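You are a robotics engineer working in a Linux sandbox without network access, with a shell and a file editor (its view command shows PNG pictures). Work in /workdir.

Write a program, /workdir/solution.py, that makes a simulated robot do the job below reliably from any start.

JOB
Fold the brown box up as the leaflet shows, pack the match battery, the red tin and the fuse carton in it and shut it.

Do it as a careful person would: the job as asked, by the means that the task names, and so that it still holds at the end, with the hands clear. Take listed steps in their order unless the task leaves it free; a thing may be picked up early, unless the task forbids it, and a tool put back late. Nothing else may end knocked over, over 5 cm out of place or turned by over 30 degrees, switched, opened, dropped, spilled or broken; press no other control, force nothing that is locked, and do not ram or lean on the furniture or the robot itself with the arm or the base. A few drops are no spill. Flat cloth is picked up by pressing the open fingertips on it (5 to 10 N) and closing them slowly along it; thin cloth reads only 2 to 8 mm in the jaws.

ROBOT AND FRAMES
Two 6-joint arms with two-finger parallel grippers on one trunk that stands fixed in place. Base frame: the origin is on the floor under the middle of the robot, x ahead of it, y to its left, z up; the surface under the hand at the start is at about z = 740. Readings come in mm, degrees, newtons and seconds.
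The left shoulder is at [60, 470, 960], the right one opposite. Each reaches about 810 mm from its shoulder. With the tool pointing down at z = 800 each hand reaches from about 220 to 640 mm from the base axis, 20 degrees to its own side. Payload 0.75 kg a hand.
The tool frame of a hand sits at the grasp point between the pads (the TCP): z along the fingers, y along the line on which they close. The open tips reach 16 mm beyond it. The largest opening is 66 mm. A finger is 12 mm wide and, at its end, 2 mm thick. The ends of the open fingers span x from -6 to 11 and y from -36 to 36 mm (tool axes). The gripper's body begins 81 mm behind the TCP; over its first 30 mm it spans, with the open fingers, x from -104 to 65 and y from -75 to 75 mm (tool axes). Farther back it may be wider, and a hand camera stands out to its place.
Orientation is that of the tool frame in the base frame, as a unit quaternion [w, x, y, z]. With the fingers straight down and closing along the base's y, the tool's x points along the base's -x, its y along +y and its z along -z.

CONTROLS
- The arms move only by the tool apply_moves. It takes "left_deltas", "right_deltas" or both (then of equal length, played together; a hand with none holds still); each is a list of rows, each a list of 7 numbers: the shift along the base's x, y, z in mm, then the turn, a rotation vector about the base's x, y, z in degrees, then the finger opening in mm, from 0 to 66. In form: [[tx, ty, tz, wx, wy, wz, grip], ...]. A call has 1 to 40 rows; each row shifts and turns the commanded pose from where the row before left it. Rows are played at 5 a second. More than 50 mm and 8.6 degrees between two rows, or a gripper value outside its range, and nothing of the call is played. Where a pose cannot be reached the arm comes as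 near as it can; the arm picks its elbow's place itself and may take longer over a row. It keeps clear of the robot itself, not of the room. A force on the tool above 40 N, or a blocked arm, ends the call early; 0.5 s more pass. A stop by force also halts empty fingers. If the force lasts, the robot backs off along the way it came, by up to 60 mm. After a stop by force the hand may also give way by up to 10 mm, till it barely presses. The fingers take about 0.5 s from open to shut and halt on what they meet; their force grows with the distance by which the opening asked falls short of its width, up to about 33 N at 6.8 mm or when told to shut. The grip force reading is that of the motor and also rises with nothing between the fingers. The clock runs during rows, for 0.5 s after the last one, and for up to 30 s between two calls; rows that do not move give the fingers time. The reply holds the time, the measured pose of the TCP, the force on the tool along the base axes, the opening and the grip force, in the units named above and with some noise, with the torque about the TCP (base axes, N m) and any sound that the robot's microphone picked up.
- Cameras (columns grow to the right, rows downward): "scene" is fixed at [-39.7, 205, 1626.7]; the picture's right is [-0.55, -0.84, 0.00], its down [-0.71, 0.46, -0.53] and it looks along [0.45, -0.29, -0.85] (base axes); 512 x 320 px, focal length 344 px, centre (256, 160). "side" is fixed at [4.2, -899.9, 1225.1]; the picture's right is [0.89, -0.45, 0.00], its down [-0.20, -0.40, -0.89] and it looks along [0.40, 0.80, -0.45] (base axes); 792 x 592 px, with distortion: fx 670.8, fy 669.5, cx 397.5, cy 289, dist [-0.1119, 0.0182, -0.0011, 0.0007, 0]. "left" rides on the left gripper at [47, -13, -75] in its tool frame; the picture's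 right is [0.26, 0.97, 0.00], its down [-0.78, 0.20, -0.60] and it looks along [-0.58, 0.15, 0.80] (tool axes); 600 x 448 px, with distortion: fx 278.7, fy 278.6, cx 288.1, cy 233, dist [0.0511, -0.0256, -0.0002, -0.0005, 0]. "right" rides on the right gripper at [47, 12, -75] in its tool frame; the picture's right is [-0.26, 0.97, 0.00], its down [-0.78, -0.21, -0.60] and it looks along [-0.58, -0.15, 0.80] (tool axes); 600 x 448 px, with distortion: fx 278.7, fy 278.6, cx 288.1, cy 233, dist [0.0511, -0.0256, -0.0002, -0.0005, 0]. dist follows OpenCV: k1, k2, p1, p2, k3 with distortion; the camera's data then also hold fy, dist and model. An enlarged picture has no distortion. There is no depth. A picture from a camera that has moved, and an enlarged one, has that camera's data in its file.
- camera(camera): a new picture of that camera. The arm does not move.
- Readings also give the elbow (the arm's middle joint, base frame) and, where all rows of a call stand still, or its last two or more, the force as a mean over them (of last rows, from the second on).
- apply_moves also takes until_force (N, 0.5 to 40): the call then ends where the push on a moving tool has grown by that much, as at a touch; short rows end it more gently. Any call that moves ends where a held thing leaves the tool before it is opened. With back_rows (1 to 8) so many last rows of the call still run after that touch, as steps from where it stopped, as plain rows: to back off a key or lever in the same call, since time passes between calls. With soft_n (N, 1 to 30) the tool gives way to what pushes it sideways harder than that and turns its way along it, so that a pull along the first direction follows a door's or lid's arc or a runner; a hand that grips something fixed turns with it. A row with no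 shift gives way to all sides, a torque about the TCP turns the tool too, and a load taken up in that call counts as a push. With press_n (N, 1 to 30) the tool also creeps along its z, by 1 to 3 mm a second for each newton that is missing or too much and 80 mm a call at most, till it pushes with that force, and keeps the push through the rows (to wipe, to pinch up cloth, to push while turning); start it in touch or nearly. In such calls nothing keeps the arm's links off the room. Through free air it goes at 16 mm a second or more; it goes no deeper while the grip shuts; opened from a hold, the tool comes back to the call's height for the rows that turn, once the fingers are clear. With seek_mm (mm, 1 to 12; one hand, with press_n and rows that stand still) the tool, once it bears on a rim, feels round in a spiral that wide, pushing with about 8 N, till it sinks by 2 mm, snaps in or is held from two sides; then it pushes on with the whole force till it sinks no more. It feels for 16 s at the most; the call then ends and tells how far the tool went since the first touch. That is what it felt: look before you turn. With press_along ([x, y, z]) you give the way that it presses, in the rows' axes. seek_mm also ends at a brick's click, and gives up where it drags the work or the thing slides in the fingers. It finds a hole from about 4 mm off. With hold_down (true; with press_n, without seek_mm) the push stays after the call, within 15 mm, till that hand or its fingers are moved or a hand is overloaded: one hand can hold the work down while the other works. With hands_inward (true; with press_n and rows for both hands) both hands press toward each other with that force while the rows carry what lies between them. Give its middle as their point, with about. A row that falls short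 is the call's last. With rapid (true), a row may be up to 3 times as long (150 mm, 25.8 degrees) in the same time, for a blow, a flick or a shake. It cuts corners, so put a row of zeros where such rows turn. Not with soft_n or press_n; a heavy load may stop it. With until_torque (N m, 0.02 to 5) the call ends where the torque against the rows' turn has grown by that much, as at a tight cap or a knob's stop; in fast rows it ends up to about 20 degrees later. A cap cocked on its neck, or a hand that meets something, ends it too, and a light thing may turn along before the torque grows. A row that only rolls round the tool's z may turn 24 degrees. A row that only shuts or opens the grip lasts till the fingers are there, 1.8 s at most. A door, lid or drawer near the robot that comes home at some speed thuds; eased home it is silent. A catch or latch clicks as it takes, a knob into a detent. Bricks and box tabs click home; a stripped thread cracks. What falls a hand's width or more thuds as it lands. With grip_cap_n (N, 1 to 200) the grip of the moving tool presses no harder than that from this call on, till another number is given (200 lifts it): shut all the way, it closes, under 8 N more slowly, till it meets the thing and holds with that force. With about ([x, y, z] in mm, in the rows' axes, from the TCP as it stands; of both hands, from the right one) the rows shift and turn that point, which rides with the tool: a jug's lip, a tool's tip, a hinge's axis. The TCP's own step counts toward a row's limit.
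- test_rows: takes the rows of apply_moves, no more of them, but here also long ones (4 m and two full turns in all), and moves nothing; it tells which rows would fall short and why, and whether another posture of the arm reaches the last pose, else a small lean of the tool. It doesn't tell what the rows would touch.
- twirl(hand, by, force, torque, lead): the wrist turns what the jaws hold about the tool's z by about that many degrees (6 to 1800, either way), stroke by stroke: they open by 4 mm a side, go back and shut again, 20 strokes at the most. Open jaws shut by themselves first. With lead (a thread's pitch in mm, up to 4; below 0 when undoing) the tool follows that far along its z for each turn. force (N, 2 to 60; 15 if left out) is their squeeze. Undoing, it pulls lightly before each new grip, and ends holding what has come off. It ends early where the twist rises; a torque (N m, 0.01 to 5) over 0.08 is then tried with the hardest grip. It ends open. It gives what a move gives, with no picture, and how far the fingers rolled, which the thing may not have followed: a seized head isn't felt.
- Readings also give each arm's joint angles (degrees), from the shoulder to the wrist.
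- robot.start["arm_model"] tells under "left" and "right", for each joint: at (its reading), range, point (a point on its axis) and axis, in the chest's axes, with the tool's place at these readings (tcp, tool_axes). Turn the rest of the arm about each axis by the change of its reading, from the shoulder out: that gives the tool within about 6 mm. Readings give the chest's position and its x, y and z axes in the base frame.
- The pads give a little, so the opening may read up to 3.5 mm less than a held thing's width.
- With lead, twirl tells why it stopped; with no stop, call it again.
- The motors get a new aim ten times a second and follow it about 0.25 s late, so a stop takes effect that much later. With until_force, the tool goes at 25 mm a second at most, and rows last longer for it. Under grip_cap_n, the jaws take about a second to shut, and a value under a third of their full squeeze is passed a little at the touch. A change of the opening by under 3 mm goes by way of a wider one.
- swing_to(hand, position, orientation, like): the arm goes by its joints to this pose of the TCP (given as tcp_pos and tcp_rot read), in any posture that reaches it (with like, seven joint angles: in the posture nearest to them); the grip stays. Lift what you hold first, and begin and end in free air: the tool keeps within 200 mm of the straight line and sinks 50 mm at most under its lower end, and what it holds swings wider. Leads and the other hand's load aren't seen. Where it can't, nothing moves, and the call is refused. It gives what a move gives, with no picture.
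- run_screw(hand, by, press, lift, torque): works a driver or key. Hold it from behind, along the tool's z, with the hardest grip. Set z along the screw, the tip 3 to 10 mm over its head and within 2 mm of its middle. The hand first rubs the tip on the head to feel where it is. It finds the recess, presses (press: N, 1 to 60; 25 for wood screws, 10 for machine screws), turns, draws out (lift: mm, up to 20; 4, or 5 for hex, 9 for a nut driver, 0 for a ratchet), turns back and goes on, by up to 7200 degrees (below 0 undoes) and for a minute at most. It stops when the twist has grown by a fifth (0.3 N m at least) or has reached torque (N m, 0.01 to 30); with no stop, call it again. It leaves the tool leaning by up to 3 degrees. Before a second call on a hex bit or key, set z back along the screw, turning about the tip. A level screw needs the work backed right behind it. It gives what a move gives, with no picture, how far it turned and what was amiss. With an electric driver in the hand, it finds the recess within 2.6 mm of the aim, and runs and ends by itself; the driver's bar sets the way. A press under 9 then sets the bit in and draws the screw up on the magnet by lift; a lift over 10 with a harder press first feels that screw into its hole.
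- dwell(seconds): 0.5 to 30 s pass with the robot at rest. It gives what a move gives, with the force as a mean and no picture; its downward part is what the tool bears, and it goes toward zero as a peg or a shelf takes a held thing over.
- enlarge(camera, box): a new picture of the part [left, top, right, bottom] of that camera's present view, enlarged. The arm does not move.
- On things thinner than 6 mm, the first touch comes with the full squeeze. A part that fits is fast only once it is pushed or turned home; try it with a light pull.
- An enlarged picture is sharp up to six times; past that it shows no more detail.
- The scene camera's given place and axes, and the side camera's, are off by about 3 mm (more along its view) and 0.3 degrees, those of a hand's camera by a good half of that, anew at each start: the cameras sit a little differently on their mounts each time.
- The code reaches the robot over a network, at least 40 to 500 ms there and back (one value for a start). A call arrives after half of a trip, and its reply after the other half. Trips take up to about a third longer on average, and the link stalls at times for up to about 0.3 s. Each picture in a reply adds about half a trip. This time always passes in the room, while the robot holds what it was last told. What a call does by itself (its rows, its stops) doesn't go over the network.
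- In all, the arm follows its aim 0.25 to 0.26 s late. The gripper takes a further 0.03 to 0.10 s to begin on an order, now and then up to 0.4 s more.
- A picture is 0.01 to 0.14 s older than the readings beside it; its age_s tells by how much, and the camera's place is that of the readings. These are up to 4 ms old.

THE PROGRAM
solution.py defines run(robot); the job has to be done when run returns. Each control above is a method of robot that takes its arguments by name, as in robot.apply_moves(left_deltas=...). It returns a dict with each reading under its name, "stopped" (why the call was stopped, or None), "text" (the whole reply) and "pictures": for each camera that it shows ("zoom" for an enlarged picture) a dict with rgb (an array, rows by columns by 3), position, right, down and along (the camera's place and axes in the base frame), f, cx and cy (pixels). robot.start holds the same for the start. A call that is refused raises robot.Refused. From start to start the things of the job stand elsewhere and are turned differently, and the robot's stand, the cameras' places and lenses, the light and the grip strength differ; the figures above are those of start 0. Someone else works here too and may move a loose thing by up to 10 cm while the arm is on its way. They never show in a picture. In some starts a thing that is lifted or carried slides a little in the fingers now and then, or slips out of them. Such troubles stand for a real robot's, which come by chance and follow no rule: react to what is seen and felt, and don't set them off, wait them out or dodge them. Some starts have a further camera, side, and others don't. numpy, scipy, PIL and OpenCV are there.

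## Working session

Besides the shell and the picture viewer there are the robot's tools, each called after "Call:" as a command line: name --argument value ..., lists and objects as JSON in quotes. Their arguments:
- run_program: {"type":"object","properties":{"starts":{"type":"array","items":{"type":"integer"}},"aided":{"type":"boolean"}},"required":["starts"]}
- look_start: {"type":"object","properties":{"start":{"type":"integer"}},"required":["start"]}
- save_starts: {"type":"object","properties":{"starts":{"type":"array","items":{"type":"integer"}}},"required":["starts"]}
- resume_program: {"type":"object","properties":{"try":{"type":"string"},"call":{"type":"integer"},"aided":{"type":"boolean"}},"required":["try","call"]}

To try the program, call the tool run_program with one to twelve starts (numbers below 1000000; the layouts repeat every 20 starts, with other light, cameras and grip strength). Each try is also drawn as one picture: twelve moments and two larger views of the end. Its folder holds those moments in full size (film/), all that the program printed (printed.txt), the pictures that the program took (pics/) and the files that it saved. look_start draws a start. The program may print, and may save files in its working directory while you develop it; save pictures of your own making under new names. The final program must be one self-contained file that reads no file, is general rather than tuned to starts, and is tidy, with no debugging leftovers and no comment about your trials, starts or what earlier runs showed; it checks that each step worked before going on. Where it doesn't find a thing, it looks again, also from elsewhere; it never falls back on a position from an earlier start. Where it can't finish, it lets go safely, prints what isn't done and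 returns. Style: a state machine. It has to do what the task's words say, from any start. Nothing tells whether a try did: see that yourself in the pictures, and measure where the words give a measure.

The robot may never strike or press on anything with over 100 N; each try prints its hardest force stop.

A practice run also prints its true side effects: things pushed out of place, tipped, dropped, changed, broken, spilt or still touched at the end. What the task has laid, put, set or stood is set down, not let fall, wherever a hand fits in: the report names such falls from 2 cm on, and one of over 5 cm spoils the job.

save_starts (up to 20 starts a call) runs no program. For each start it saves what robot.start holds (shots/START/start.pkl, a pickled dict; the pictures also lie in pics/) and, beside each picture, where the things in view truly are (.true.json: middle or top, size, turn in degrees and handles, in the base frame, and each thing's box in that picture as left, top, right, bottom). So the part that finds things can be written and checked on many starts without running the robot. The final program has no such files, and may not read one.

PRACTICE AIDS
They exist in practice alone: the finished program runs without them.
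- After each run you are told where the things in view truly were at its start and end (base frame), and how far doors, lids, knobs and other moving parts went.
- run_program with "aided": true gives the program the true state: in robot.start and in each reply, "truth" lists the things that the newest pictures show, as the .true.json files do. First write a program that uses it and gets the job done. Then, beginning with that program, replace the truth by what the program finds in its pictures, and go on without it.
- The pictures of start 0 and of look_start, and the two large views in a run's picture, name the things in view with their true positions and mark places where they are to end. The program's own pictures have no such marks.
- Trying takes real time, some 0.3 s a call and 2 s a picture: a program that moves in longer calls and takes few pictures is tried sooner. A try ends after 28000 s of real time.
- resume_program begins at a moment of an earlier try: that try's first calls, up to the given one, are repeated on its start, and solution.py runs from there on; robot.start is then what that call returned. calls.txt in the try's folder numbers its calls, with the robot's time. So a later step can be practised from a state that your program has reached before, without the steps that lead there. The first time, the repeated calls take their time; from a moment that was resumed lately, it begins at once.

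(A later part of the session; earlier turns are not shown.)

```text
truly, at the end (base frame, mm): brown box middle [370.0, 52.0, 741.0], turned -172.0 degrees; match battery middle [373.0, 14.0, 752.0], turned 97.0 degrees; brown box inside top [371.0, 50.0, 743.0], turned -172.0 degrees; red tin middle [326.0, 68.0, 754.0], turned 56.0 degrees; fuse carton middle [407.0, 79.0, 753.0], turned 8.0 degrees; brown box wall top middle [358.0, 134.0, 793.0], turned to 89.7 degrees (shut 90.0, open 0.0); brown box front wall middle [358.0, 138.0, 767.0], turned to 89.4 degrees (shut 90.0, open 0.0); brown box right front ear middle [287.0, 124.0, 767.0], turned to 89.6 degrees (shut 90.0, open 0.0); brown box inner wall middle [359.0, 130.0, 767.0], turned to 89.5 degrees (shut 90.0, open 0.0); brown box lid flap middle [360.0, 126.0, 765.0], turned to 85.2 degrees (shut 90.0, open 0.0); brown box left front ear middle [430.0, 145.0, 767.0], turned to 89.6 degrees (shut 90.0, open 0.0); brown box lid middle [371.0, 45.0, 789.0], turned to 94.6 degrees (shut 90.0, open 0.0); brown box right side middle [270.0, 37.0, 767.0], turned to 89.7 degrees (shut 90.0, open 0.0); brown box right lid wing middle [276.0, 33.0, 769.0], turned to 92.9 degrees (shut 90.0, open 0.0); brown box left side middle [471.0, 66.0, 767.0], turned to 89.7 degrees (shut 90.0, open 0.0); brown box left lid wing middle [466.0, 61.0, 769.0], turned to 92.5 degrees (shut 90.0, open 0.0)
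truly, parts that move: brown box back wall turns from 90 (shut) to 0 (open) degrees: -0 at the start, -1.6 to 90.5 on the way, 87.7 at the end; brown box right back ear turns from 90 (shut) to 0 (open) degrees: 0 at the start, -44.4 to 160.6 on the way, 89.5 at the end; brown box right side turns from 90 (shut) to 0 (open) degrees: 0 at the start, 0 to 153.6 on the way, 89.7 at the end; brown box left back ear turns from 90 (shut) to 0 (open) degrees: 0 at the start, -31.7 to 160 on the way, 89.5 at the end; brown box left side turns from 90 (shut) to 0 (open) degrees: 0 at the start, 0 to 150.2 on the way, 89.7 at the end; brown box lid turns from 90 (shut) to 0 (open) degrees: 0 at the start, -1 to 94.6 on the way, 94.6 at the end; brown box right front ear turns from 90 (shut) to 0 (open) degrees: -0 at the start, -44.2 to 160.1 on the way, 89.6 at the end; brown box front wall turns from 90 (shut) to 0 (open) degrees: -0 at the start, -4.6 to 90.6 on the way, 89.4 at the end
At 0 s: find the blank
At 66 s: make room for folding
At 130 s: make room for folding
At 149 s: make room for folding
At 172 s: make room for folding
At 194 s: make room for folding
At 216 s: make room for folding
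At 216 s: raise the far side wall
At 312 s: raise the near side wall
At 423 s: turn the four ears in
At 567 s: crease the inner wall
At 640 s: roll the front wall over and lock it
At 792 s: raise the far wing
At 880 s: raise the near wing
At 987 s: raise the flap
At 1066 s: pack the battery, the tin and the carton
At 1102 s: pack the battery, the tin and the carton
At 1125 s: pack the battery, the tin and the carton
At 1146 s: pack the battery, the tin and the carton
At 1167 s: shut the lid
The box is folded, packed and shut.

start 110: the program ran to its end; ended at 1093 s after 679 calls; force stops 3, the hardest at 42 N; side effects: none; picture: runs/110_start110/film.png
truly, at the start (base frame, mm): brown box middle [350.0, -61.0, 741.0], turned -161.0 degrees; match battery middle [272.0, 212.0, 749.0], turned -79.0 degrees; brown box inside top [351.0, -62.0, 743.0], turned -161.0 degrees; red tin middle [384.0, 270.0, 751.0], turned 26.0 degrees; fuse carton middle [525.0, 226.0, 750.0], turned -41.0 degrees; brown box front wall middle [314.0, 46.0, 741.0], turned to -0.0 degrees (shut 90.0, open 0.0); brown box back wall middle [386.0, -167.0, 741.0], turned to -0.0 degrees (shut 90.0, open 0.0); brown box right side middle [230.0, -101.0, 741.0], turned to 0.0 degrees (shut 90.0, open 0.0); brown box left side middle [471.0, -20.0, 741.0], turned to 0.0 degrees (shut 90.0, open 0.0); brown box wall top middle [305.0, 73.0, 741.0], turned to -0.0 degrees (shut 90.0, open 0.0); brown box right front ear middle [194.0, 5.0, 741.0], turned to -0.0 degrees (shut 90.0, open 0.0); brown box inner wall middle [296.0, 100.0, 741.0], turned to -0.0 degrees (shut 90.0, open 0.0); brown box right back ear middle [266.0, -207.0, 741.0], turned to 0.0 degrees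 (shut 90.0, open 0.0); brown box left front ear middle [435.0, 86.0, 741.0], turned to -0.0 degrees (shut 90.0, open 0.0); brown box left back ear middle [506.0, -126.0, 741.0], turned to 0.0 degrees (shut 90.0, open 0.0); brown box lid middle [421.0, -269.0, 741.0], turned to 0.0 degrees (shut 90.0, open 0.0)
truly, at the end (base frame, mm): brown box middle [352.0, 41.0, 741.0], turned -170.0 degrees; match battery middle [360.0, 6.0, 752.0], turned -81.0 degrees; brown box inside top [353.0, 39.0, 743.0], turned -170.0 degrees; red tin middle [307.0, 56.0, 754.0], turned 25.0 degrees; fuse carton middle [386.0, 68.0, 753.0], turned 10.0 degrees; brown box wall top middle [338.0, 123.0, 793.0], turned to 89.9 degrees (shut 90.0, open 0.0); brown box front wall middle [338.0, 126.0, 767.0], turned to 89.4 degrees (shut 90.0, open 0.0); brown box inner wall middle [339.0, 119.0, 767.0], turned to 89.3 degrees (shut 90.0, open 0.0); brown box right front ear middle [267.0, 111.0, 767.0], turned to 89.6 degrees (shut 90.0, open 0.0); brown box lid flap middle [340.0, 115.0, 765.0], turned to 85.1 degrees (shut 90.0, open 0.0); brown box left front ear middle [410.0, 135.0, 767.0], turned to 89.6 degrees (shut 90.0, open 0.0); brown box lid middle [354.0, 34.0, 789.0], turned to 94.6 degrees (shut 90.0, open 0.0); brown box right side middle [252.0, 24.0, 767.0], turned to 89.8 degrees (shut 90.0, open 0.0); brown box right lid wing middle [258.0, 20.0, 769.0], turned to 91.4 degrees (shut 90.0, open 0.0); brown box left side middle [453.0, 58.0, 767.0], turned to 89.7 degrees (shut 90.0, open 0.0); brown box left lid wing middle [448.0, 52.0, 769.0], turned to 93.4 degrees (shut 90.0, open 0.0)
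truly, parts that move: brown box front wall turns from 90 (shut) to 0 (open) degrees: -0 at the start, -3.4 to 90.5 on the way, 89.4 at the end; brown box back wall turns from 90 (shut) to 0 (open) degrees: -0 at the start, -1.6 to 90.5 on the way, 87.7 at the end; brown box right side turns from 90 (shut) to 0 (open) degrees: 0 at the start, 0 to 152.8 on the way, 89.8 at the end; brown box left side turns from 90 (shut) to 0 (open) degrees: 0 at the start, 0 to 147.4 on the way, 89.7 at the end; brown box wall top turns from 90 (shut) to 0 (open) degrees: -0 at the start, -1 to 95.2 on the way, 89.9 at the end; brown box right front ear turns from 90 (shut) to 0 (open) degrees: -0 at the start, -41.6 to 161.6 on the way, 89.6 at the end; brown box inner wall turns from 90 (shut) to 0 (open) degrees: -0 at the start, -0 to 125.9 on the way, 89.3 at the end; brown box right back ear turns from 90 (shut) to 0 (open) degrees: 0 at the start, -41.8 to 161.8 on the way, 89.5 at the end
At 0 s: find the blank
At 52 s: make room for folding
At 104 s: make room for folding
At 122 s: make room for folding
At 122 s: raise the far side wall
At 212 s: raise the near side wall
At 316 s: raise the near side wall
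At 362 s: turn the four ears in
At 484 s: crease the inner wall
At 555 s: roll the front wall over and lock it
At 685 s: raise the far wing
At 758 s: raise the near wing
At 852 s: raise the flap
At 917 s: pack the battery, the tin and the carton
At 944 s: pack the battery, the tin and the carton
At 962 s: pack the battery, the tin and the carton
At 982 s: pack the battery, the tin and the carton
At 998 s: shut the lid
The box is folded, packed and shut.

start 111: the program ran to its end; ended at 1034 s after 671 calls; force stops 3, the hardest at 46 N; side effects: none; picture: runs/110_start111/film.png
truly, at the start (base frame, mm): brown box middle [363.0, -181.0, 741.0], turned -177.0 degrees; match battery middle [284.0, 152.0, 749.0], turned 46.0 degrees; brown box inside top [363.0, -182.0, 743.0], turned -177.0 degrees; red tin middle [423.0, 96.0, 751.0], turned 8.0 degrees; fuse carton middle [409.0, 206.0, 750.0], turned 145.0 degrees; brown box right front ear middle [231.0, -74.0, 741.0], turned to -0.0 degrees (shut 90.0, open 0.0); brown box right side middle [236.0, -187.0, 741.0], turned to 0.0 degrees (shut 90.0, open 0.0); brown box front wall middle [358.0, -68.0, 741.0], turned to -0.0 degrees (shut 90.0, open 0.0); brown box wall top middle [357.0, -40.0, 741.0], turned to -0.0 degrees (shut 90.0, open 0.0); brown box inner wall middle [355.0, -11.0, 741.0], turned to -0.0 degrees (shut 90.0, open 0.0); brown box right back ear middle [242.0, -298.0, 741.0], turned to 0.0 degrees (shut 90.0, open 0.0); brown box back wall middle [369.0, -293.0, 741.0], turned to -0.0 degrees (shut 90.0, open 0.0); brown box left front ear middle [485.0, -62.0, 741.0], turned to -0.0 degrees (shut 90.0, open 0.0); brown box left side middle [490.0,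 -175.0, 741.0], turned to 0.0 degrees (shut 90.0, open 0.0); brown box left back ear middle [496.0, -286.0, 741.0], turned to 0.0 degrees (shut 90.0, open 0.0); brown box right lid wing middle [257.0, -408.0, 741.0], turned to 0.0 degrees (shut 90.0, open 0.0)
truly, at the end (base frame, mm): brown box middle [355.0, 62.0, 741.0], turned -172.0 degrees; match battery middle [360.0, 22.0, 752.0], turned 98.0 degrees; brown box inside top [355.0, 60.0, 743.0], turned -172.0 degrees; red tin middle [309.0, 76.0, 754.0], turned 9.0 degrees; fuse carton middle [395.0, 88.0, 753.0], turned -172.0 degrees; brown box wall top middle [344.0, 145.0, 793.0], turned to 89.9 degrees (shut 90.0, open 0.0); brown box front wall middle [344.0, 148.0, 767.0], turned to 89.4 degrees (shut 90.0, open 0.0); brown box inner wall middle [345.0, 141.0, 767.0], turned to 89.3 degrees (shut 90.0, open 0.0); brown box right front ear middle [272.0, 135.0, 767.0], turned to 89.6 degrees (shut 90.0, open 0.0); brown box lid flap middle [345.0, 137.0, 768.0], turned to 87.1 degrees (shut 90.0, open 0.0); brown box left front ear middle [416.0, 154.0, 767.0], turned to 89.6 degrees (shut 90.0, open 0.0); brown box lid middle [356.0, 55.0, 791.0], turned to 92.8 degrees (shut 90.0, open 0.0); brown box right lid wing middle [260.0, 45.0, 771.0], turned to 92.5 degrees (shut 90.0, open 0.0); brown box right side middle [254.0, 48.0, 767.0], turned to 89.4 degrees (shut 90.0, open 0.0); brown box left lid wing middle [452.0, 71.0, 771.0], turned to 90.9 degrees (shut 90.0, open 0.0); brown box left side middle [456.0, 75.0, 767.0], turned to 89.6 degrees (shut 90.0, open 0.0)
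truly, parts that move: brown box right front ear turns from 90 (shut) to 0 (open) degrees: -0 at the start, -34.6 to 159.4 on the way, 89.6 at the end; brown box right side turns from 90 (shut) to 0 (open) degrees: 0 at the start, 0 to 151.2 on the way, 89.4 at the end; brown box front wall turns from 90 (shut) to 0 (open) degrees: -0 at the start, -6.1 to 90.5 on the way, 89.4 at the end; brown box wall top turns from 90 (shut) to 0 (open) degrees: -0 at the start, -0.8 to 95.2 on the way, 89.9 at the end; brown box inner wall turns from 90 (shut) to 0 (open) degrees: -0 at the start, -0 to 125.8 on the way, 89.3 at the end; brown box right back ear turns from 90 (shut) to 0 (open) degrees: 0 at the start, -34.9 to 159.2 on the way, 89.5 at the end; brown box back wall turns from 90 (shut) to 0 (open) degrees: -0 at the start, -1.6 to 90.5 on the way, 88.4 at the end; brown box left front ear turns from 90 (shut) to 0 (open) degrees: -0 at the start, -25.5 to 158.2 on the way, 89.6 at the end
At 0 s: find the blank
At 50 s: make room for folding
At 94 s: make room for folding
At 110 s: make room for folding
Setback: the red tin was missed
At 124 s: make room for folding
At 139 s: make room for folding
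At 139 s: raise the far side wall
At 227 s: raise the near side wall
At 313 s: turn the four ears in
At 431 s: crease the inner wall
At 499 s: roll the front wall over and lock it
At 614 s: raise the far wing
At 700 s: raise the near wing
At 789 s: raise the flap
At 859 s: pack the battery, the tin and the carton
At 896 s: pack the battery, the tin and the carton
At 914 s: pack the battery, the tin and the carton
At 932 s: pack the battery, the tin and the carton
At 947 s: shut the lid
The box is folded, packed and shut.

start 112: the program ran to its end; ended at 1094 s after 716 calls; force stops 2, the hardest at 43 N; side effects: none; picture: runs/110_start112/film.png
truly, at the start (base frame, mm): brown box middle [329.0, -128.0, 741.0], turned 164.0 degrees; match battery middle [487.0, 190.0, 749.0], turned 143.0 degrees; brown box inside top [328.0, -130.0, 743.0], turned 164.0 degrees; red tin middle [362.0, 131.0, 751.0], turned 22.0 degrees; fuse carton middle [583.0, 68.0, 750.0], turned -135.0 degrees; brown box front wall middle [359.0, -20.0, 741.0], turned to -0.0 degrees (shut 90.0, open 0.0); brown box inner wall middle [374.0, 35.0, 741.0], turned to -0.0 degrees (shut 90.0, open 0.0); brown box back wall middle [298.0, -237.0, 741.0], turned to -0.0 degrees (shut 90.0, open 0.0); brown box right side middle [206.0, -94.0, 741.0], turned to 0.0 degrees (shut 90.0, open 0.0); brown box wall top middle [366.0, 8.0, 741.0], turned to -0.0 degrees (shut 90.0, open 0.0); brown box left side middle [451.0, -163.0, 741.0], turned to 0.0 degrees (shut 90.0, open 0.0); brown box right front ear middle [236.0, 14.0, 741.0], turned to -0.0 degrees (shut 90.0, open 0.0); brown box left front ear middle [481.0, -54.0, 741.0], turned to -0.0 degrees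 (shut 90.0, open 0.0); brown box right back ear middle [176.0, -202.0, 741.0], turned to 0.0 degrees (shut 90.0, open 0.0); brown box left back ear middle [421.0, -270.0, 741.0], turned to 0.0 degrees (shut 90.0, open 0.0); brown box lid middle [270.0, -340.0, 741.0], turned to 0.0 degrees (shut 90.0, open 0.0)
truly, at the end (base frame, mm): brown box middle [351.0, 54.0, 741.0], turned -174.0 degrees; match battery middle [356.0, 20.0, 752.0], turned 95.0 degrees; brown box inside top [351.0, 52.0, 743.0], turned -174.0 degrees; red tin middle [304.0, 76.0, 754.0], turned 20.0 degrees; fuse carton middle [388.0, 80.0, 753.0], turned -173.0 degrees; brown box wall top middle [342.0, 137.0, 792.0], turned to 90.9 degrees (shut 90.0, open 0.0); brown box front wall middle [341.0, 140.0, 767.0], turned to 89.4 degrees (shut 90.0, open 0.0); brown box right front ear middle [270.0, 129.0, 767.0], turned to 89.6 degrees (shut 90.0, open 0.0); brown box inner wall middle [342.0, 133.0, 767.0], turned to 88.3 degrees (shut 90.0, open 0.0); brown box lid flap middle [343.0, 129.0, 765.0], turned to 85.1 degrees (shut 90.0, open 0.0); brown box left front ear middle [414.0, 144.0, 767.0], turned to 89.6 degrees (shut 90.0, open 0.0); brown box lid middle [351.0, 47.0, 789.0], turned to 94.6 degrees (shut 90.0, open 0.0); brown box right side middle [249.0, 43.0, 767.0], turned to 89.7 degrees (shut 90.0, open 0.0); brown box right lid wing middle [255.0, 39.0, 769.0], turned to 92.6 degrees (shut 90.0, open 0.0); brown box left side middle [452.0, 65.0, 767.0], turned to 89.7 degrees (shut 90.0, open 0.0); brown box left lid wing middle [447.0, 60.0, 769.0], turned to 90.7 degrees (shut 90.0, open 0.0)
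truly, parts that move: brown box front wall turns from 90 (shut) to 0 (open) degrees: -0 at the start, -6.5 to 90.5 on the way, 89.4 at the end; brown box inner wall turns from 90 (shut) to 0 (open) degrees: -0 at the start, -0.1 to 122.2 on the way, 88.3 at the end; brown box back wall turns from 90 (shut) to 0 (open) degrees: -0 at the start, -1.6 to 90.5 on the way, 87.7 at the end; brown box right side turns from 90 (shut) to 0 (open) degrees: 0 at the start, 0 to 147.6 on the way, 89.7 at the end; brown box wall top turns from 90 (shut) to 0 (open) degrees: -0 at the start, -0.6 to 95.3 on the way, 90.9 at the end; brown box left side turns from 90 (shut) to 0 (open) degrees: 0 at the start, 0 to 148.1 on the way, 89.7 at the end; brown box right front ear turns from 90 (shut) to 0 (open) degrees: -0 at the start, -32.1 to 158.7 on the way, 89.6 at the end; brown box left front ear turns from 90 (shut) to 0 (open) degrees: -0 at the start, -26.8 to 158.2 on the way, 89.6 at the end
At 0 s: find the blank
At 56 s: make room for folding
At 100 s: make room for folding
At 119 s: make room for folding
At 134 s: make room for folding
At 151 s: make room for folding
At 151 s: raise the far side wall
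At 232 s: raise the near side wall
At 324 s: raise the near side wall
At 377 s: turn the four ears in
At 496 s: crease the inner wall
At 557 s: roll the front wall over and lock it
At 672 s: raise the far wing
At 745 s: raise the near wing
At 789 s: raise the near wing
At 861 s: raise the flap
At 918 s: pack the battery, the tin and the carton
At 957 s: pack the battery, the tin and the carton
At 975 s: pack the battery, the tin and the carton
At 992 s: pack the battery, the tin and the carton
At 1007 s: shut the lid
The box is folded, packed and shut.

start 113: the program ran to its end; ended at 1353 s after 828 calls; force stops 5, the hardest at 44 N; side effects: none; picture: runs/110_start113/film.png
truly, at the start (base frame, mm): brown box middle [311.0, -270.0, 741.0], turned -180.0 degrees; match battery middle [381.0, 145.0, 749.0], turned 28.0 degrees; brown box inside top [311.0, -272.0, 743.0], turned -180.0 degrees; red tin middle [346.0, 19.0, 751.0], turned -180.0 degrees; fuse carton middle [515.0, -48.0, 750.0], turned 100.0 degrees; brown box inner wall middle [310.0, -101.0, 741.0], turned to -0.0 degrees (shut 90.0, open 0.0); brown box left back ear middle [438.0, -382.0, 741.0], turned to 0.0 degrees (shut 90.0, open 0.0); brown box left side middle [438.0, -270.0, 741.0], turned to 0.0 degrees (shut 90.0, open 0.0); brown box wall top middle [310.0, -129.0, 741.0], turned to -0.0 degrees (shut 90.0, open 0.0); brown box back wall middle [311.0, -383.0, 741.0], turned to -0.0 degrees (shut 90.0, open 0.0); brown box front wall middle [311.0, -158.0, 741.0], turned to -0.0 degrees (shut 90.0, open 0.0); brown box left lid wing middle [429.0, -493.0, 741.0], turned to 0.0 degrees (shut 90.0, open 0.0); brown box left front ear middle [438.0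, -157.0, 741.0], turned to -0.0 degrees (shut 90.0, open 0.0); leaflet middle [700.0, -314.0, 873.0], turned -83.0 degrees; brown box lid middle [312.0, -490.0, 741.0], turned to 0.0 degrees (shut 90.0, open 0.0); brown box right side middle [184.0, -271.0, 741.0], turned to 0.0 degrees (shut 90.0, open 0.0)
truly, at the end (base frame, mm): brown box middle [365.0, 53.0, 741.0], turned -173.0 degrees; match battery middle [372.0, 17.0, 752.0], turned 100.0 degrees; brown box inside top [365.0, 52.0, 743.0], turned -173.0 degrees; red tin middle [322.0, 70.0, 754.0], turned -177.0 degrees; fuse carton middle [401.0, 80.0, 753.0], turned -173.0 degrees; brown box wall top middle [355.0, 136.0, 793.0], turned to 88.2 degrees (shut 90.0, open 0.0); brown box front wall middle [354.0, 140.0, 767.0], turned to 89.4 degrees (shut 90.0, open 0.0); brown box inner wall middle [355.0, 132.0, 768.0], turned to 91.0 degrees (shut 90.0, open 0.0); brown box lid flap middle [356.0, 128.0, 765.0], turned to 85.1 degrees (shut 90.0, open 0.0); brown box left front ear middle [426.0, 145.0, 767.0], turned to 89.6 degrees (shut 90.0, open 0.0); brown box lid middle [365.0, 46.0, 789.0], turned to 94.6 degrees (shut 90.0, open 0.0); brown box right side middle [264.0, 41.0, 767.0], turned to 89.7 degrees (shut 90.0, open 0.0); brown box right lid wing middle [269.0, 37.0, 769.0], turned to 91.2 degrees (shut 90.0, open 0.0); brown box left side middle [465.0, 65.0, 767.0], turned to 90.0 degrees (shut 90.0, open 0.0); brown box left lid wing middle [461.0, 60.0, 769.0], turned to 91.7 degrees (shut 90.0, open 0.0); brown box right back ear middle [302.0, -38.0, 767.0], turned to 89.5 degrees (shut 90.0, open 0.0)
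truly, parts that move: brown box inner wall turns from 90 (shut) to 0 (open) degrees: -0 at the start, -0 to 130.5 on the way, 91 at the end; brown box left back ear turns from 90 (shut) to 0 (open) degrees: 0 at the start, -20.8 to 162.9 on the way, 89.5 at the end; brown box left side turns from 90 (shut) to 0 (open) degrees: 0 at the start, 0 to 145.9 on the way, 90 at the end; brown box wall top turns from 90 (shut) to 0 (open) degrees: -0 at the start, -0.9 to 94.9 on the way, 88.2 at the end; brown box back wall turns from 90 (shut) to 0 (open) degrees: -0 at the start, -1.8 to 87.8 on the way, 87.7 at the end; brown box front wall turns from 90 (shut) to 0 (open) degrees: -0 at the start, -5.1 to 90.5 on the way, 89.4 at the end; brown box left lid wing turns from 90 (shut) to 0 (open) degrees: 0 at the start, 0 to 172 on the way, 91.7 at the end; brown box left front ear turns from 90 (shut) to 0 (open) degrees: -0 at the start, -20.7 to 158.5 on the way, 89.6 at the end
At 0 s: find the blank
At 52 s: make room for folding
At 102 s: make room for folding
At 124 s: make room for folding
At 144 s: make room for folding
At 164 s: make room for folding
At 164 s: raise the far side wall
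At 249 s: raise the near side wall
At 341 s: turn the four ears in
At 467 s: crease the inner wall
At 541 s: roll the front wall over and lock it
At 664 s: roll the front wall over and lock it
At 773 s: roll the front wall over and lock it
At 900 s: raise the far wing
At 978 s: raise the near wing
At 1073 s: raise the flap
At 1143 s: pack the battery, the tin and the carton
At 1177 s: pack the battery, the tin and the carton
At 1202 s: pack the battery, the tin and the carton
At 1222 s: pack the battery, the tin and the carton
At 1241 s: pack the battery, the tin and the carton
At 1258 s: shut the lid
The box is folded, packed and shut.

start 114: the program ran to its end; ended at 1196 s after 743 calls; force stops 4, the hardest at 42 N; side effects: none; picture: runs/110_start114/film.png
truly, at the start (base frame, mm): brown box middle [288.0, -121.0, 741.0], turned 166.0 degrees; match battery middle [254.0, 297.0, 749.0], turned -5.0 degrees; brown box inside top [288.0, -123.0, 743.0], turned 166.0 degrees; red tin middle [275.0, 155.0, 751.0], turned 15.0 degrees; fuse carton middle [390.0, 178.0, 750.0], turned 43.0 degrees; brown box front wall middle [316.0, -12.0, 741.0], turned to -0.0 degrees (shut 90.0, open 0.0); brown box wall top middle [323.0, 16.0, 741.0], turned to -0.0 degrees (shut 90.0, open 0.0); brown box left front ear middle [439.0, -43.0, 741.0], turned to -0.0 degrees (shut 90.0, open 0.0); brown box inner wall middle [330.0, 43.0, 741.0], turned to -0.0 degrees (shut 90.0, open 0.0); brown box left side middle [411.0, -152.0, 741.0], turned to 0.0 degrees (shut 90.0, open 0.0); brown box right front ear middle [193.0, 19.0, 741.0], turned to -0.0 degrees (shut 90.0, open 0.0); brown box right side middle [165.0, -89.0, 741.0],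 turned to 0.0 degrees (shut 90.0, open 0.0); brown box back wall middle [260.0, -230.0, 741.0], turned to -0.0 degrees (shut 90.0, open 0.0); brown box left back ear middle [384.0, -261.0, 741.0], turned to 0.0 degrees (shut 90.0, open 0.0); leaflet middle [632.0, -68.0, 873.0], turned -94.0 degrees; brown box lid middle [234.0, -333.0, 741.0], turned to 0.0 degrees (shut 90.0, open 0.0)
truly, at the end (base frame, mm): brown box middle [391.0, 139.0, 741.0], turned -173.0 degrees; brown box inside top [391.0, 137.0, 743.0], turned -173.0 degrees; brown box wall top middle [380.0, 221.0, 793.0], turned to 84.3 degrees (shut 90.0, open 0.0); brown box front wall middle [380.0, 225.0, 767.0], turned to 89.5 degrees (shut 90.0, open 0.0); brown box inner wall middle [381.0, 218.0, 768.0], turned to 94.8 degrees (shut 90.0, open 0.0); brown box lid middle [392.0, 132.0, 789.0], turned to 94.5 degrees (shut 90.0, open 0.0); brown box right side middle [290.0, 126.0, 767.0], turned to 89.6 degrees (shut 90.0, open 0.0); brown box right lid wing middle [294.0, 122.0, 769.0], turned to 88.0 degrees (shut 90.0, open 0.0); brown box left side middle [492.0, 151.0, 767.0], turned to 89.6 degrees (shut 90.0, open 0.0); brown box back wall middle [402.0, 52.0, 767.0], turned to 87.7 degrees (shut 90.0, open 0.0)
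truly, parts that move: brown box front wall turns from 90 (shut) to 0 (open) degrees: -0 at the start, -2.7 to 90.6 on the way, 89.5 at the end; brown box wall top turns from 90 (shut) to 0 (open) degrees: -0 at the start, -0.8 to 86.8 on the way, 84.3 at the end; brown box left front ear turns from 90 (shut) to 0 (open) degrees: -0 at the start, -51.6 to 160.7 on the way, 89.6 at the end; brown box inner wall turns from 90 (shut) to 0 (open) degrees: -0 at the start, -0.1 to 139.3 on the way, 94.8 at the end; brown box left side turns from 90 (shut) to 0 (open) degrees: 0 at the start, 0 to 155.5 on the way, 89.6 at the end; brown box right front ear turns from 90 (shut) to 0 (open) degrees: -0 at the start, -37.2 to 162.2 on the way, 89.6 at the end; brown box right side turns from 90 (shut) to 0 (open) degrees: 0 at the start, 0 to 151.3 on the way, 89.6 at the end; brown box back wall turns from 90 (shut) to 0 (open) degrees: -0 at the start, -1.5 to 90.5 on the way, 87.7 at the end
At 0 s: find the blank
At 52 s: make room for folding
At 101 s: make room for folding
At 118 s: make room for folding
At 118 s: raise the far side wall
At 193 s: raise the near side wall
At 299 s: turn the four ears in
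At 419 s: crease the inner wall
At 489 s: roll the front wall over and lock it
At 614 s: raise the far wing
At 692 s: raise the near wing
At 785 s: raise the flap
At 856 s: pack the battery, the tin and the carton
At 895 s: pack the battery, the tin and the carton
At 917 s: pack the battery, the tin and the carton
At 936 s: pack the battery, the tin and the carton
At 952 s: shut the lid
At 1042 s: shut the lid
Setback: the box is not to be seen
At 1098 s: shut the lid
The box is folded, packed and shut.

start 115: the program ran to its end; ended at 1202 s after 679 calls; force stops 0; side effects: none; picture: runs/110_start115/film.png
truly, at the start (base frame, mm): brown box middle [316.0, -6.0, 741.0], turned 174.0 degrees; match battery middle [346.0, 223.0, 749.0], turned -81.0 degrees; brown box inside top [316.0, -8.0, 743.0], turned 174.0 degrees; red tin middle [516.0, 372.0, 751.0], turned 127.0 degrees; fuse carton middle [517.0, 254.0, 750.0], turned 170.0 degrees; brown box left side middle [442.0, -19.0, 741.0], turned to 0.0 degrees (shut 90.0, open 0.0); brown box back wall middle [304.0, -118.0, 741.0], turned to -0.0 degrees (shut 90.0, open 0.0); brown box front wall middle [327.0, 106.0, 741.0], turned to -0.0 degrees (shut 90.0, open 0.0); brown box left back ear middle [431.0, -130.0, 741.0], turned to 0.0 degrees (shut 90.0, open 0.0); brown box left front ear middle [453.0, 93.0, 741.0], turned to -0.0 degrees (shut 90.0, open 0.0); brown box wall top middle [330.0, 134.0, 741.0], turned to -0.0 degrees (shut 90.0, open 0.0); brown box right side middle [189.0, 7.0, 741.0], turned to 0.0 degrees (shut 90.0, open 0.0); brown box inner wall middle [333.0, 163.0, 741.0], turned to -0.0 degrees (shut 90.0, open 0.0); brown box right front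 ear middle [201.0, 119.0, 741.0], turned to -0.0 degrees (shut 90.0, open 0.0); brown box lid middle [294.0, -224.0, 741.0], turned to 0.0 degrees (shut 90.0, open 0.0); brown box left lid wing middle [410.0, -239.0, 741.0], turned to 0.0 degrees (shut 90.0, open 0.0)
truly, at the end (base frame, mm): brown box middle [353.0, 43.0, 741.0], turned -171.0 degrees; match battery middle [357.0, 7.0, 752.0], turned -82.0 degrees; brown box inside top [353.0, 41.0, 743.0], turned -171.0 degrees; red tin middle [307.0, 60.0, 754.0], turned 125.0 degrees; fuse carton middle [388.0, 69.0, 753.0], turned -169.0 degrees; brown box wall top middle [340.0, 125.0, 792.0], turned to 92.2 degrees (shut 90.0, open 0.0); brown box front wall middle [340.0, 129.0, 767.0], turned to 89.5 degrees (shut 90.0, open 0.0); brown box inner wall middle [341.0, 121.0, 767.0], turned to 87.0 degrees (shut 90.0, open 0.0); brown box right front ear middle [269.0, 114.0, 767.0], turned to 89.6 degrees (shut 90.0, open 0.0); brown box lid flap middle [341.0, 117.0, 765.0], turned to 85.3 degrees (shut 90.0, open 0.0); brown box left front ear middle [412.0, 136.0, 767.0], turned to 89.6 degrees (shut 90.0, open 0.0); brown box lid middle [354.0, 36.0, 789.0], turned to 94.4 degrees (shut 90.0, open 0.0); brown box right side middle [253.0, 27.0, 767.0], turned to 89.7 degrees (shut 90.0, open 0.0); brown box right lid wing middle [259.0, 23.0, 770.0], turned to 92.4 degrees (shut 90.0, open 0.0); brown box left side middle [454.0, 59.0, 767.0], turned to 89.7 degrees (shut 90.0, open 0.0); brown box left lid wing middle [449.0, 53.0, 770.0], turned to 92.9 degrees (shut 90.0, open 0.0)
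truly, parts that move: brown box left side turns from 90 (shut) to 0 (open) degrees: 0 at the start, 0 to 145.5 on the way, 89.7 at the end; brown box back wall turns from 90 (shut) to 0 (open) degrees: -0 at the start, -1.7 to 90.5 on the way, 87.7 at the end; brown box front wall turns from 90 (shut) to 0 (open) degrees: -0 at the start, -5 to 90.5 on the way, 89.5 at the end; brown box left back ear turns from 90 (shut) to 0 (open) degrees: 0 at the start, -19.7 to 159.9 on the way, 89.5 at the end; brown box left front ear turns from 90 (shut) to 0 (open) degrees: -0 at the start, -19.5 to 158.9 on the way, 89.6 at the end; brown box wall top turns from 90 (shut) to 0 (open) degrees: -0 at the start, -0.9 to 95.3 on the way, 92.2 at the end; brown box right side turns from 90 (shut) to 0 (open) degrees: 0 at the start, 0 to 149.3 on the way, 89.7 at the end; brown box inner wall turns from 90 (shut) to 0 (open) degrees: -0 at the start, -0.1 to 122 on the way, 87 at the end
At 0 s: find the blank
At 60 s: make room for folding
At 138 s: make room for folding
At 138 s: raise the far side wall
At 171 s: raise the far side wall
At 251 s: raise the far side wall
At 318 s: raise the far side wall
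At 318 s: raise the near side wall
At 420 s: turn the four ears in
At 552 s: crease the inner wall
At 620 s: roll the front wall over and lock it
At 752 s: raise the far wing
At 834 s: raise the near wing
At 940 s: raise the flap
At 1009 s: pack the battery, the tin and the carton
At 1038 s: pack the battery, the tin and the carton
At 1062 s: pack the battery, the tin and the carton
At 1083 s: pack the battery, the tin and the carton
At 1101 s: shut the lid
The box is folded, packed and shut.

start 117: the program ran to its end; ended at 1030 s after 688 calls; force stops 2, the hardest at 42 N; side effects: none; picture: runs/110_start117/film.png
truly, at the start (base frame, mm): brown box middle [431.0, -230.0, 741.0], turned 159.0 degrees; match battery middle [319.0, 161.0, 749.0], turned -108.0 degrees; brown box inside top [430.0, -232.0, 743.0], turned 159.0 degrees; red tin middle [365.0, 40.0, 751.0], turned -36.0 degrees; fuse carton middle [468.0, 88.0, 750.0], turned -73.0 degrees; brown box back wall middle [391.0, -335.0, 741.0], turned to -0.0 degrees (shut 90.0, open 0.0); brown box right back ear middle [272.0, -288.0, 741.0], turned to 0.0 degrees (shut 90.0, open 0.0); brown box right side middle [312.0, -184.0, 741.0], turned to 0.0 degrees (shut 90.0, open 0.0); brown box lid middle [352.0, -434.0, 741.0], turned to 0.0 degrees (shut 90.0, open 0.0); brown box left back ear middle [509.0, -380.0, 741.0], turned to 0.0 degrees (shut 90.0, open 0.0); brown box left side middle [550.0, -276.0, 741.0], turned to 0.0 degrees (shut 90.0, open 0.0); brown box right lid wing middle [242.0, -395.0, 741.0], turned to 0.0 degrees (shut 90.0, open 0.0); brown box front wall middle [472.0, -125.0, 741.0], turned to -0.0 degrees (shut 90.0, open 0.0); brown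 box left lid wing middle [460.0, -480.0, 741.0], turned to 0.0 degrees (shut 90.0, open 0.0); brown box wall top middle [482.0, -98.0, 741.0], turned to -0.0 degrees (shut 90.0, open 0.0); brown box right front ear middle [353.0, -79.0, 741.0], turned to -0.0 degrees (shut 90.0, open 0.0)
truly, at the end (base frame, mm): brown box middle [345.0, 49.0, 741.0], turned -170.0 degrees; match battery middle [354.0, 9.0, 752.0], turned -82.0 degrees; brown box inside top [345.0, 47.0, 743.0], turned -170.0 degrees; red tin middle [299.0, 64.0, 754.0], turned -37.0 degrees; fuse carton middle [377.0, 80.0, 753.0], turned 8.0 degrees; brown box wall top middle [331.0, 131.0, 793.0], turned to 89.9 degrees (shut 90.0, open 0.0); brown box front wall middle [330.0, 135.0, 767.0], turned to 89.4 degrees (shut 90.0, open 0.0); brown box inner wall middle [331.0, 128.0, 767.0], turned to 89.3 degrees (shut 90.0, open 0.0); brown box right front ear middle [259.0, 119.0, 767.0], turned to 89.6 degrees (shut 90.0, open 0.0); brown box lid flap middle [332.0, 124.0, 766.0], turned to 86.8 degrees (shut 90.0, open 0.0); brown box left front ear middle [402.0, 143.0, 767.0], turned to 89.6 degrees (shut 90.0, open 0.0); brown box lid middle [346.0, 43.0, 790.0], turned to 93.2 degrees (shut 90.0, open 0.0); brown box right side middle [244.0, 32.0, 767.0], turned to 89.5 degrees (shut 90.0, open 0.0); brown box right lid wing middle [250.0, 30.0, 770.0], turned to 90.3 degrees (shut 90.0, open 0.0); brown box left side middle [445.0, 66.0, 767.0], turned to 89.5 degrees (shut 90.0, open 0.0); brown box back wall middle [359.0, -37.0, 767.0], turned to 88.8 degrees (shut 90.0, open 0.0)
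truly, parts that move: brown box back wall turns from 90 (shut) to 0 (open) degrees: -0 at the start, -1.5 to 90.5 on the way, 88.8 at the end; brown box right back ear turns from 90 (shut) to 0 (open) degrees: 0 at the start, -25.6 to 160.8 on the way, 89.5 at the end; brown box right side turns from 90 (shut) to 0 (open) degrees: 0 at the start, 0 to 148.1 on the way, 89.5 at the end; brown box lid turns from 90 (shut) to 0 (open) degrees: 0 at the start, -0.5 to 93.2 on the way, 93.2 at the end; brown box left back ear turns from 90 (shut) to 0 (open) degrees: 0 at the start, -18.9 to 159.3 on the way, 89.5 at the end; brown box left side turns from 90 (shut) to 0 (open) degrees: 0 at the start, 0 to 145.6 on the way, 89.5 at the end; brown box right lid wing turns from 90 (shut) to 0 (open) degrees: 0 at the start, 0 to 172 on the way, 90.3 at the end; brown box front wall turns from 90 (shut) to 0 (open) degrees: -0 at the start, -5 to 90.5 on the way, 89.4 at the end
At 0 s: find the blank
At 50 s: make room for folding
At 93 s: make room for folding
At 112 s: make room for folding
Setback: the fuse carton was missed
At 124 s: make room for folding
At 142 s: make room for folding
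At 142 s: raise the far side wall
At 217 s: raise the near side wall
At 304 s: raise the near side wall
At 347 s: turn the four ears in
At 463 s: crease the inner wall
At 528 s: roll the front wall over and lock it
At 648 s: raise the far wing
At 722 s: raise the near wing
At 810 s: raise the flap
At 868 s: pack the battery, the tin and the carton
At 893 s: pack the battery, the tin and the carton
At 911 s: pack the battery, the tin and the carton
At 929 s: pack the battery, the tin and the carton
At 943 s: shut the lid
The box is folded, packed and shut.

start 118: the program ran to its end; ended at 1132 s after 739 calls; force stops 2, the hardest at 43 N; side effects: none; picture: runs/110_start118/film.png
truly, at the start (base frame, mm): brown box middle [356.0, -1.0, 741.0], turned 179.0 degrees; match battery middle [269.0, 285.0, 749.0], turned -75.0 degrees; brown box inside top [356.0, -3.0, 743.0], turned 179.0 degrees; red tin middle [438.0, 291.0, 751.0], turned 45.0 degrees; fuse carton middle [584.0, 311.0, 750.0], turned -160.0 degrees; brown box right side middle [229.0, 1.0, 741.0], turned to 0.0 degrees (shut 90.0, open 0.0); brown box right front ear middle [230.0, 113.0, 741.0], turned to -0.0 degrees (shut 90.0, open 0.0); brown box right back ear middle [228.0, -111.0, 741.0], turned to 0.0 degrees (shut 90.0, open 0.0); brown box front wall middle [357.0, 111.0, 741.0], turned to -0.0 degrees (shut 90.0, open 0.0); brown box back wall middle [354.0, -113.0, 741.0], turned to -0.0 degrees (shut 90.0, open 0.0); brown box wall top middle [357.0, 140.0, 741.0], turned to -0.0 degrees (shut 90.0, open 0.0); brown box inner wall middle [358.0, 169.0, 741.0], turned to -0.0 degrees (shut 90.0, open 0.0); brown box left side middle [483.0, -2.0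, 741.0], turned to 0.0 degrees (shut 90.0, open 0.0); brown box right lid wing middle [236.0, -222.0, 741.0], turned to 0.0 degrees (shut 90.0, open 0.0); brown box left front ear middle [484.0, 110.0, 741.0], turned to -0.0 degrees (shut 90.0, open 0.0); brown box left back ear middle [481.0, -114.0, 741.0], turned to 0.0 degrees (shut 90.0, open 0.0)
truly, at the end (base frame, mm): brown box middle [350.0, 55.0, 741.0], turned -174.0 degrees; match battery middle [354.0, 17.0, 752.0], turned -84.0 degrees; brown box inside top [350.0, 53.0, 743.0], turned -174.0 degrees; red tin middle [312.0, 72.0, 754.0], turned 44.0 degrees; fuse carton middle [384.0, 79.0, 753.0], turned -175.0 degrees; brown box wall top middle [342.0, 138.0, 793.0], turned to 90.2 degrees (shut 90.0, open 0.0); brown box front wall middle [341.0, 141.0, 767.0], turned to 89.4 degrees (shut 90.0, open 0.0); brown box right front ear middle [270.0, 130.0, 767.0], turned to 89.6 degrees (shut 90.0, open 0.0); brown box inner wall middle [342.0, 134.0, 767.0], turned to 89.0 degrees (shut 90.0, open 0.0); brown box lid flap middle [342.0, 130.0, 765.0], turned to 85.7 degrees (shut 90.0, open 0.0); brown box left front ear middle [414.0, 145.0, 767.0], turned to 89.6 degrees (shut 90.0, open 0.0); brown box lid middle [351.0, 48.0, 789.0], turned to 94.2 degrees (shut 90.0, open 0.0); brown box right side middle [249.0, 44.0, 767.0], turned to 89.6 degrees (shut 90.0, open 0.0); brown box right lid wing middle [255.0, 40.0, 769.0], turned to 90.7 degrees (shut 90.0, open 0.0); brown box left side middle [451.0, 65.0, 767.0], turned to 89.6 degrees (shut 90.0, open 0.0); brown box left lid wing middle [446.0, 61.0, 769.0], turned to 92.2 degrees (shut 90.0, open 0.0)
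truly, parts that move: brown box right side turns from 90 (shut) to 0 (open) degrees: 0 at the start, 0 to 151 on the way, 89.6 at the end; brown box right front ear turns from 90 (shut) to 0 (open) degrees: -0 at the start, -36.1 to 159.7 on the way, 89.6 at the end; brown box right back ear turns from 90 (shut) to 0 (open) degrees: 0 at the start, -36.4 to 160.3 on the way, 89.5 at the end; brown box front wall turns from 90 (shut) to 0 (open) degrees: -0 at the start, -4.3 to 90.5 on the way, 89.4 at the end; brown box back wall turns from 90 (shut) to 0 (open) degrees: -0 at the start, -1.8 to 90.5 on the way, 88.1 at the end; brown box wall top turns from 90 (shut) to 0 (open) degrees: -0 at the start, -0.8 to 94.6 on the way, 90.2 at the end; brown box inner wall turns from 90 (shut) to 0 (open) degrees: -0 at the start, -0.1 to 124.4 on the way, 89 at the end; brown box left side turns from 90 (shut) to 0 (open) degrees: 0 at the start, 0 to 152.4 on the way, 89.6 at the end
At 0 s: find the blank
At 50 s: make room for folding
At 98 s: raise the far side wall
At 173 s: raise the near side wall
At 265 s: raise the near side wall
At 324 s: turn the four ears in
At 442 s: crease the inner wall
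At 483 s: crease the inner wall
At 533 s: roll the front wall over and lock it
At 676 s: raise the far wing
At 773 s: raise the near wing
At 864 s: raise the flap
At 919 s: pack the battery, the tin and the carton
At 945 s: pack the battery, the tin and the carton
At 987 s: pack the battery, the tin and the carton
At 1005 s: pack the battery, the tin and the carton
At 1027 s: pack the battery, the tin and the carton
At 1043 s: shut the lid
The box is folded, packed and shut.

start 119: the program ran to its end; ended at 1249 s after 740 calls; force stops 6, the hardest at 43 N; side effects: none; picture: runs/110_start119/film.png
truly, at the start (base frame, mm): brown box middle [361.0, -204.0, 741.0], turned 159.0 degrees; match battery middle [320.0, 86.0, 749.0], turned -1.0 degrees; brown box inside top [361.0, -206.0, 743.0], turned 159.0 degrees; red tin middle [470.0, 134.0, 751.0], turned 169.0 degrees; fuse carton middle [525.0, 46.0, 750.0], turned 128.0 degrees; brown box left side middle [480.0, -250.0, 741.0], turned to 0.0 degrees (shut 90.0, open 0.0); brown box front wall middle [401.0, -99.0, 741.0], turned to -0.0 degrees (shut 90.0, open 0.0); brown box back wall middle [321.0, -309.0, 741.0], turned to -0.0 degrees (shut 90.0, open 0.0); brown box wall top middle [412.0, -72.0, 741.0], turned to -0.0 degrees (shut 90.0, open 0.0); brown box left front ear middle [520.0, -144.0, 741.0], turned to -0.0 degrees (shut 90.0, open 0.0); brown box left back ear middle [440.0, -354.0, 741.0], turned to 0.0 degrees (shut 90.0, open 0.0); brown box right front ear middle [283.0, -54.0, 741.0], turned to -0.0 degrees (shut 90.0, open 0.0); brown box inner wall middle [422.0, -46.0, 741.0], turned to -0.0 degrees (shut 90.0, open 0.0); brown box right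 side middle [243.0, -159.0, 741.0], turned to 0.0 degrees (shut 90.0, open 0.0); brown box right back ear middle [203.0, -264.0, 741.0], turned to 0.0 degrees (shut 90.0, open 0.0); brown box lid middle [283.0, -409.0, 741.0], turned to 0.0 degrees (shut 90.0, open 0.0)
truly, at the end (base frame, mm): brown box middle [352.0, 45.0, 741.0], turned -172.0 degrees; match battery middle [359.0, 8.0, 752.0], turned -82.0 degrees; brown box inside top [352.0, 44.0, 743.0], turned -172.0 degrees; red tin middle [307.0, 63.0, 754.0], turned 169.0 degrees; fuse carton middle [387.0, 75.0, 753.0], turned -172.0 degrees; brown box wall top middle [341.0, 128.0, 792.0], turned to 91.4 degrees (shut 90.0, open 0.0); brown box front wall middle [340.0, 131.0, 767.0], turned to 89.4 degrees (shut 90.0, open 0.0); brown box lid flap middle [342.0, 120.0, 775.0], turned to 88.1 degrees (shut 90.0, open 0.0); brown box inner wall middle [341.0, 124.0, 767.0], turned to 87.8 degrees (shut 90.0, open 0.0); brown box right front ear middle [269.0, 118.0, 767.0], turned to 89.6 degrees (shut 90.0, open 0.0); brown box left front ear middle [412.0, 138.0, 767.0], turned to 89.6 degrees (shut 90.0, open 0.0); brown box lid middle [353.0, 38.0, 794.0], turned to 91.4 degrees (shut 90.0, open 0.0); brown box right lid wing middle [257.0, 29.0, 774.0], turned to 93.0 degrees (shut 90.0, open 0.0); brown box right side middle [251.0, 32.0, 767.0], turned to 89.3 degrees (shut 90.0, open 0.0); brown box left lid wing middle [447.0, 55.0, 774.0], turned to 93.8 degrees (shut 90.0, open 0.0); brown box left side middle [453.0, 59.0, 767.0], turned to 89.4 degrees (shut 90.0, open 0.0)
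truly, parts that move: brown box left side turns from 90 (shut) to 0 (open) degrees: 0 at the start, 0 to 149.5 on the way, 89.4 at the end; brown box front wall turns from 90 (shut) to 0 (open) degrees: -0 at the start, -4.8 to 90.6 on the way, 89.4 at the end; brown box back wall turns from 90 (shut) to 0 (open) degrees: -0 at the start, -1.8 to 90.5 on the way, 87.4 at the end; brown box wall top turns from 90 (shut) to 0 (open) degrees: -0 at the start, -0.9 to 95.1 on the way, 91.4 at the end; brown box left front ear turns from 90 (shut) to 0 (open) degrees: -0 at the start, -28.7 to 156 on the way, 89.6 at the end; brown box left back ear turns from 90 (shut) to 0 (open) degrees: 0 at the start, -28.9 to 160.2 on the way, 89.4 at the end; brown box right front ear turns from 90 (shut) to 0 (open) degrees: -0 at the start, -23.6 to 159.2 on the way, 89.6 at the end; brown box inner wall turns from 90 (shut) to 0 (open) degrees: -0 at the start, -0.1 to 125.6 on the way, 87.8 at the end
At 0 s: find the blank
At 59 s: make room for folding
At 114 s: make room for folding
At 137 s: make room for folding
At 158 s: make room for folding
At 158 s: raise the far side wall
At 242 s: raise the near side wall
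At 343 s: turn the four ears in
At 472 s: crease the inner wall
At 546 s: roll the front wall over and lock it
At 666 s: roll the front wall over and lock it
At 798 s: raise the far wing
At 875 s: raise the near wing
At 973 s: raise the flap
At 1063 s: pack the battery, the tin and the carton
At 1092 s: pack the battery, the tin and the carton
At 1113 s: pack the battery, the tin and the carton
At 1134 s: pack the battery, the tin and the carton
At 1151 s: shut the lid
The box is folded, packed and shut.
```

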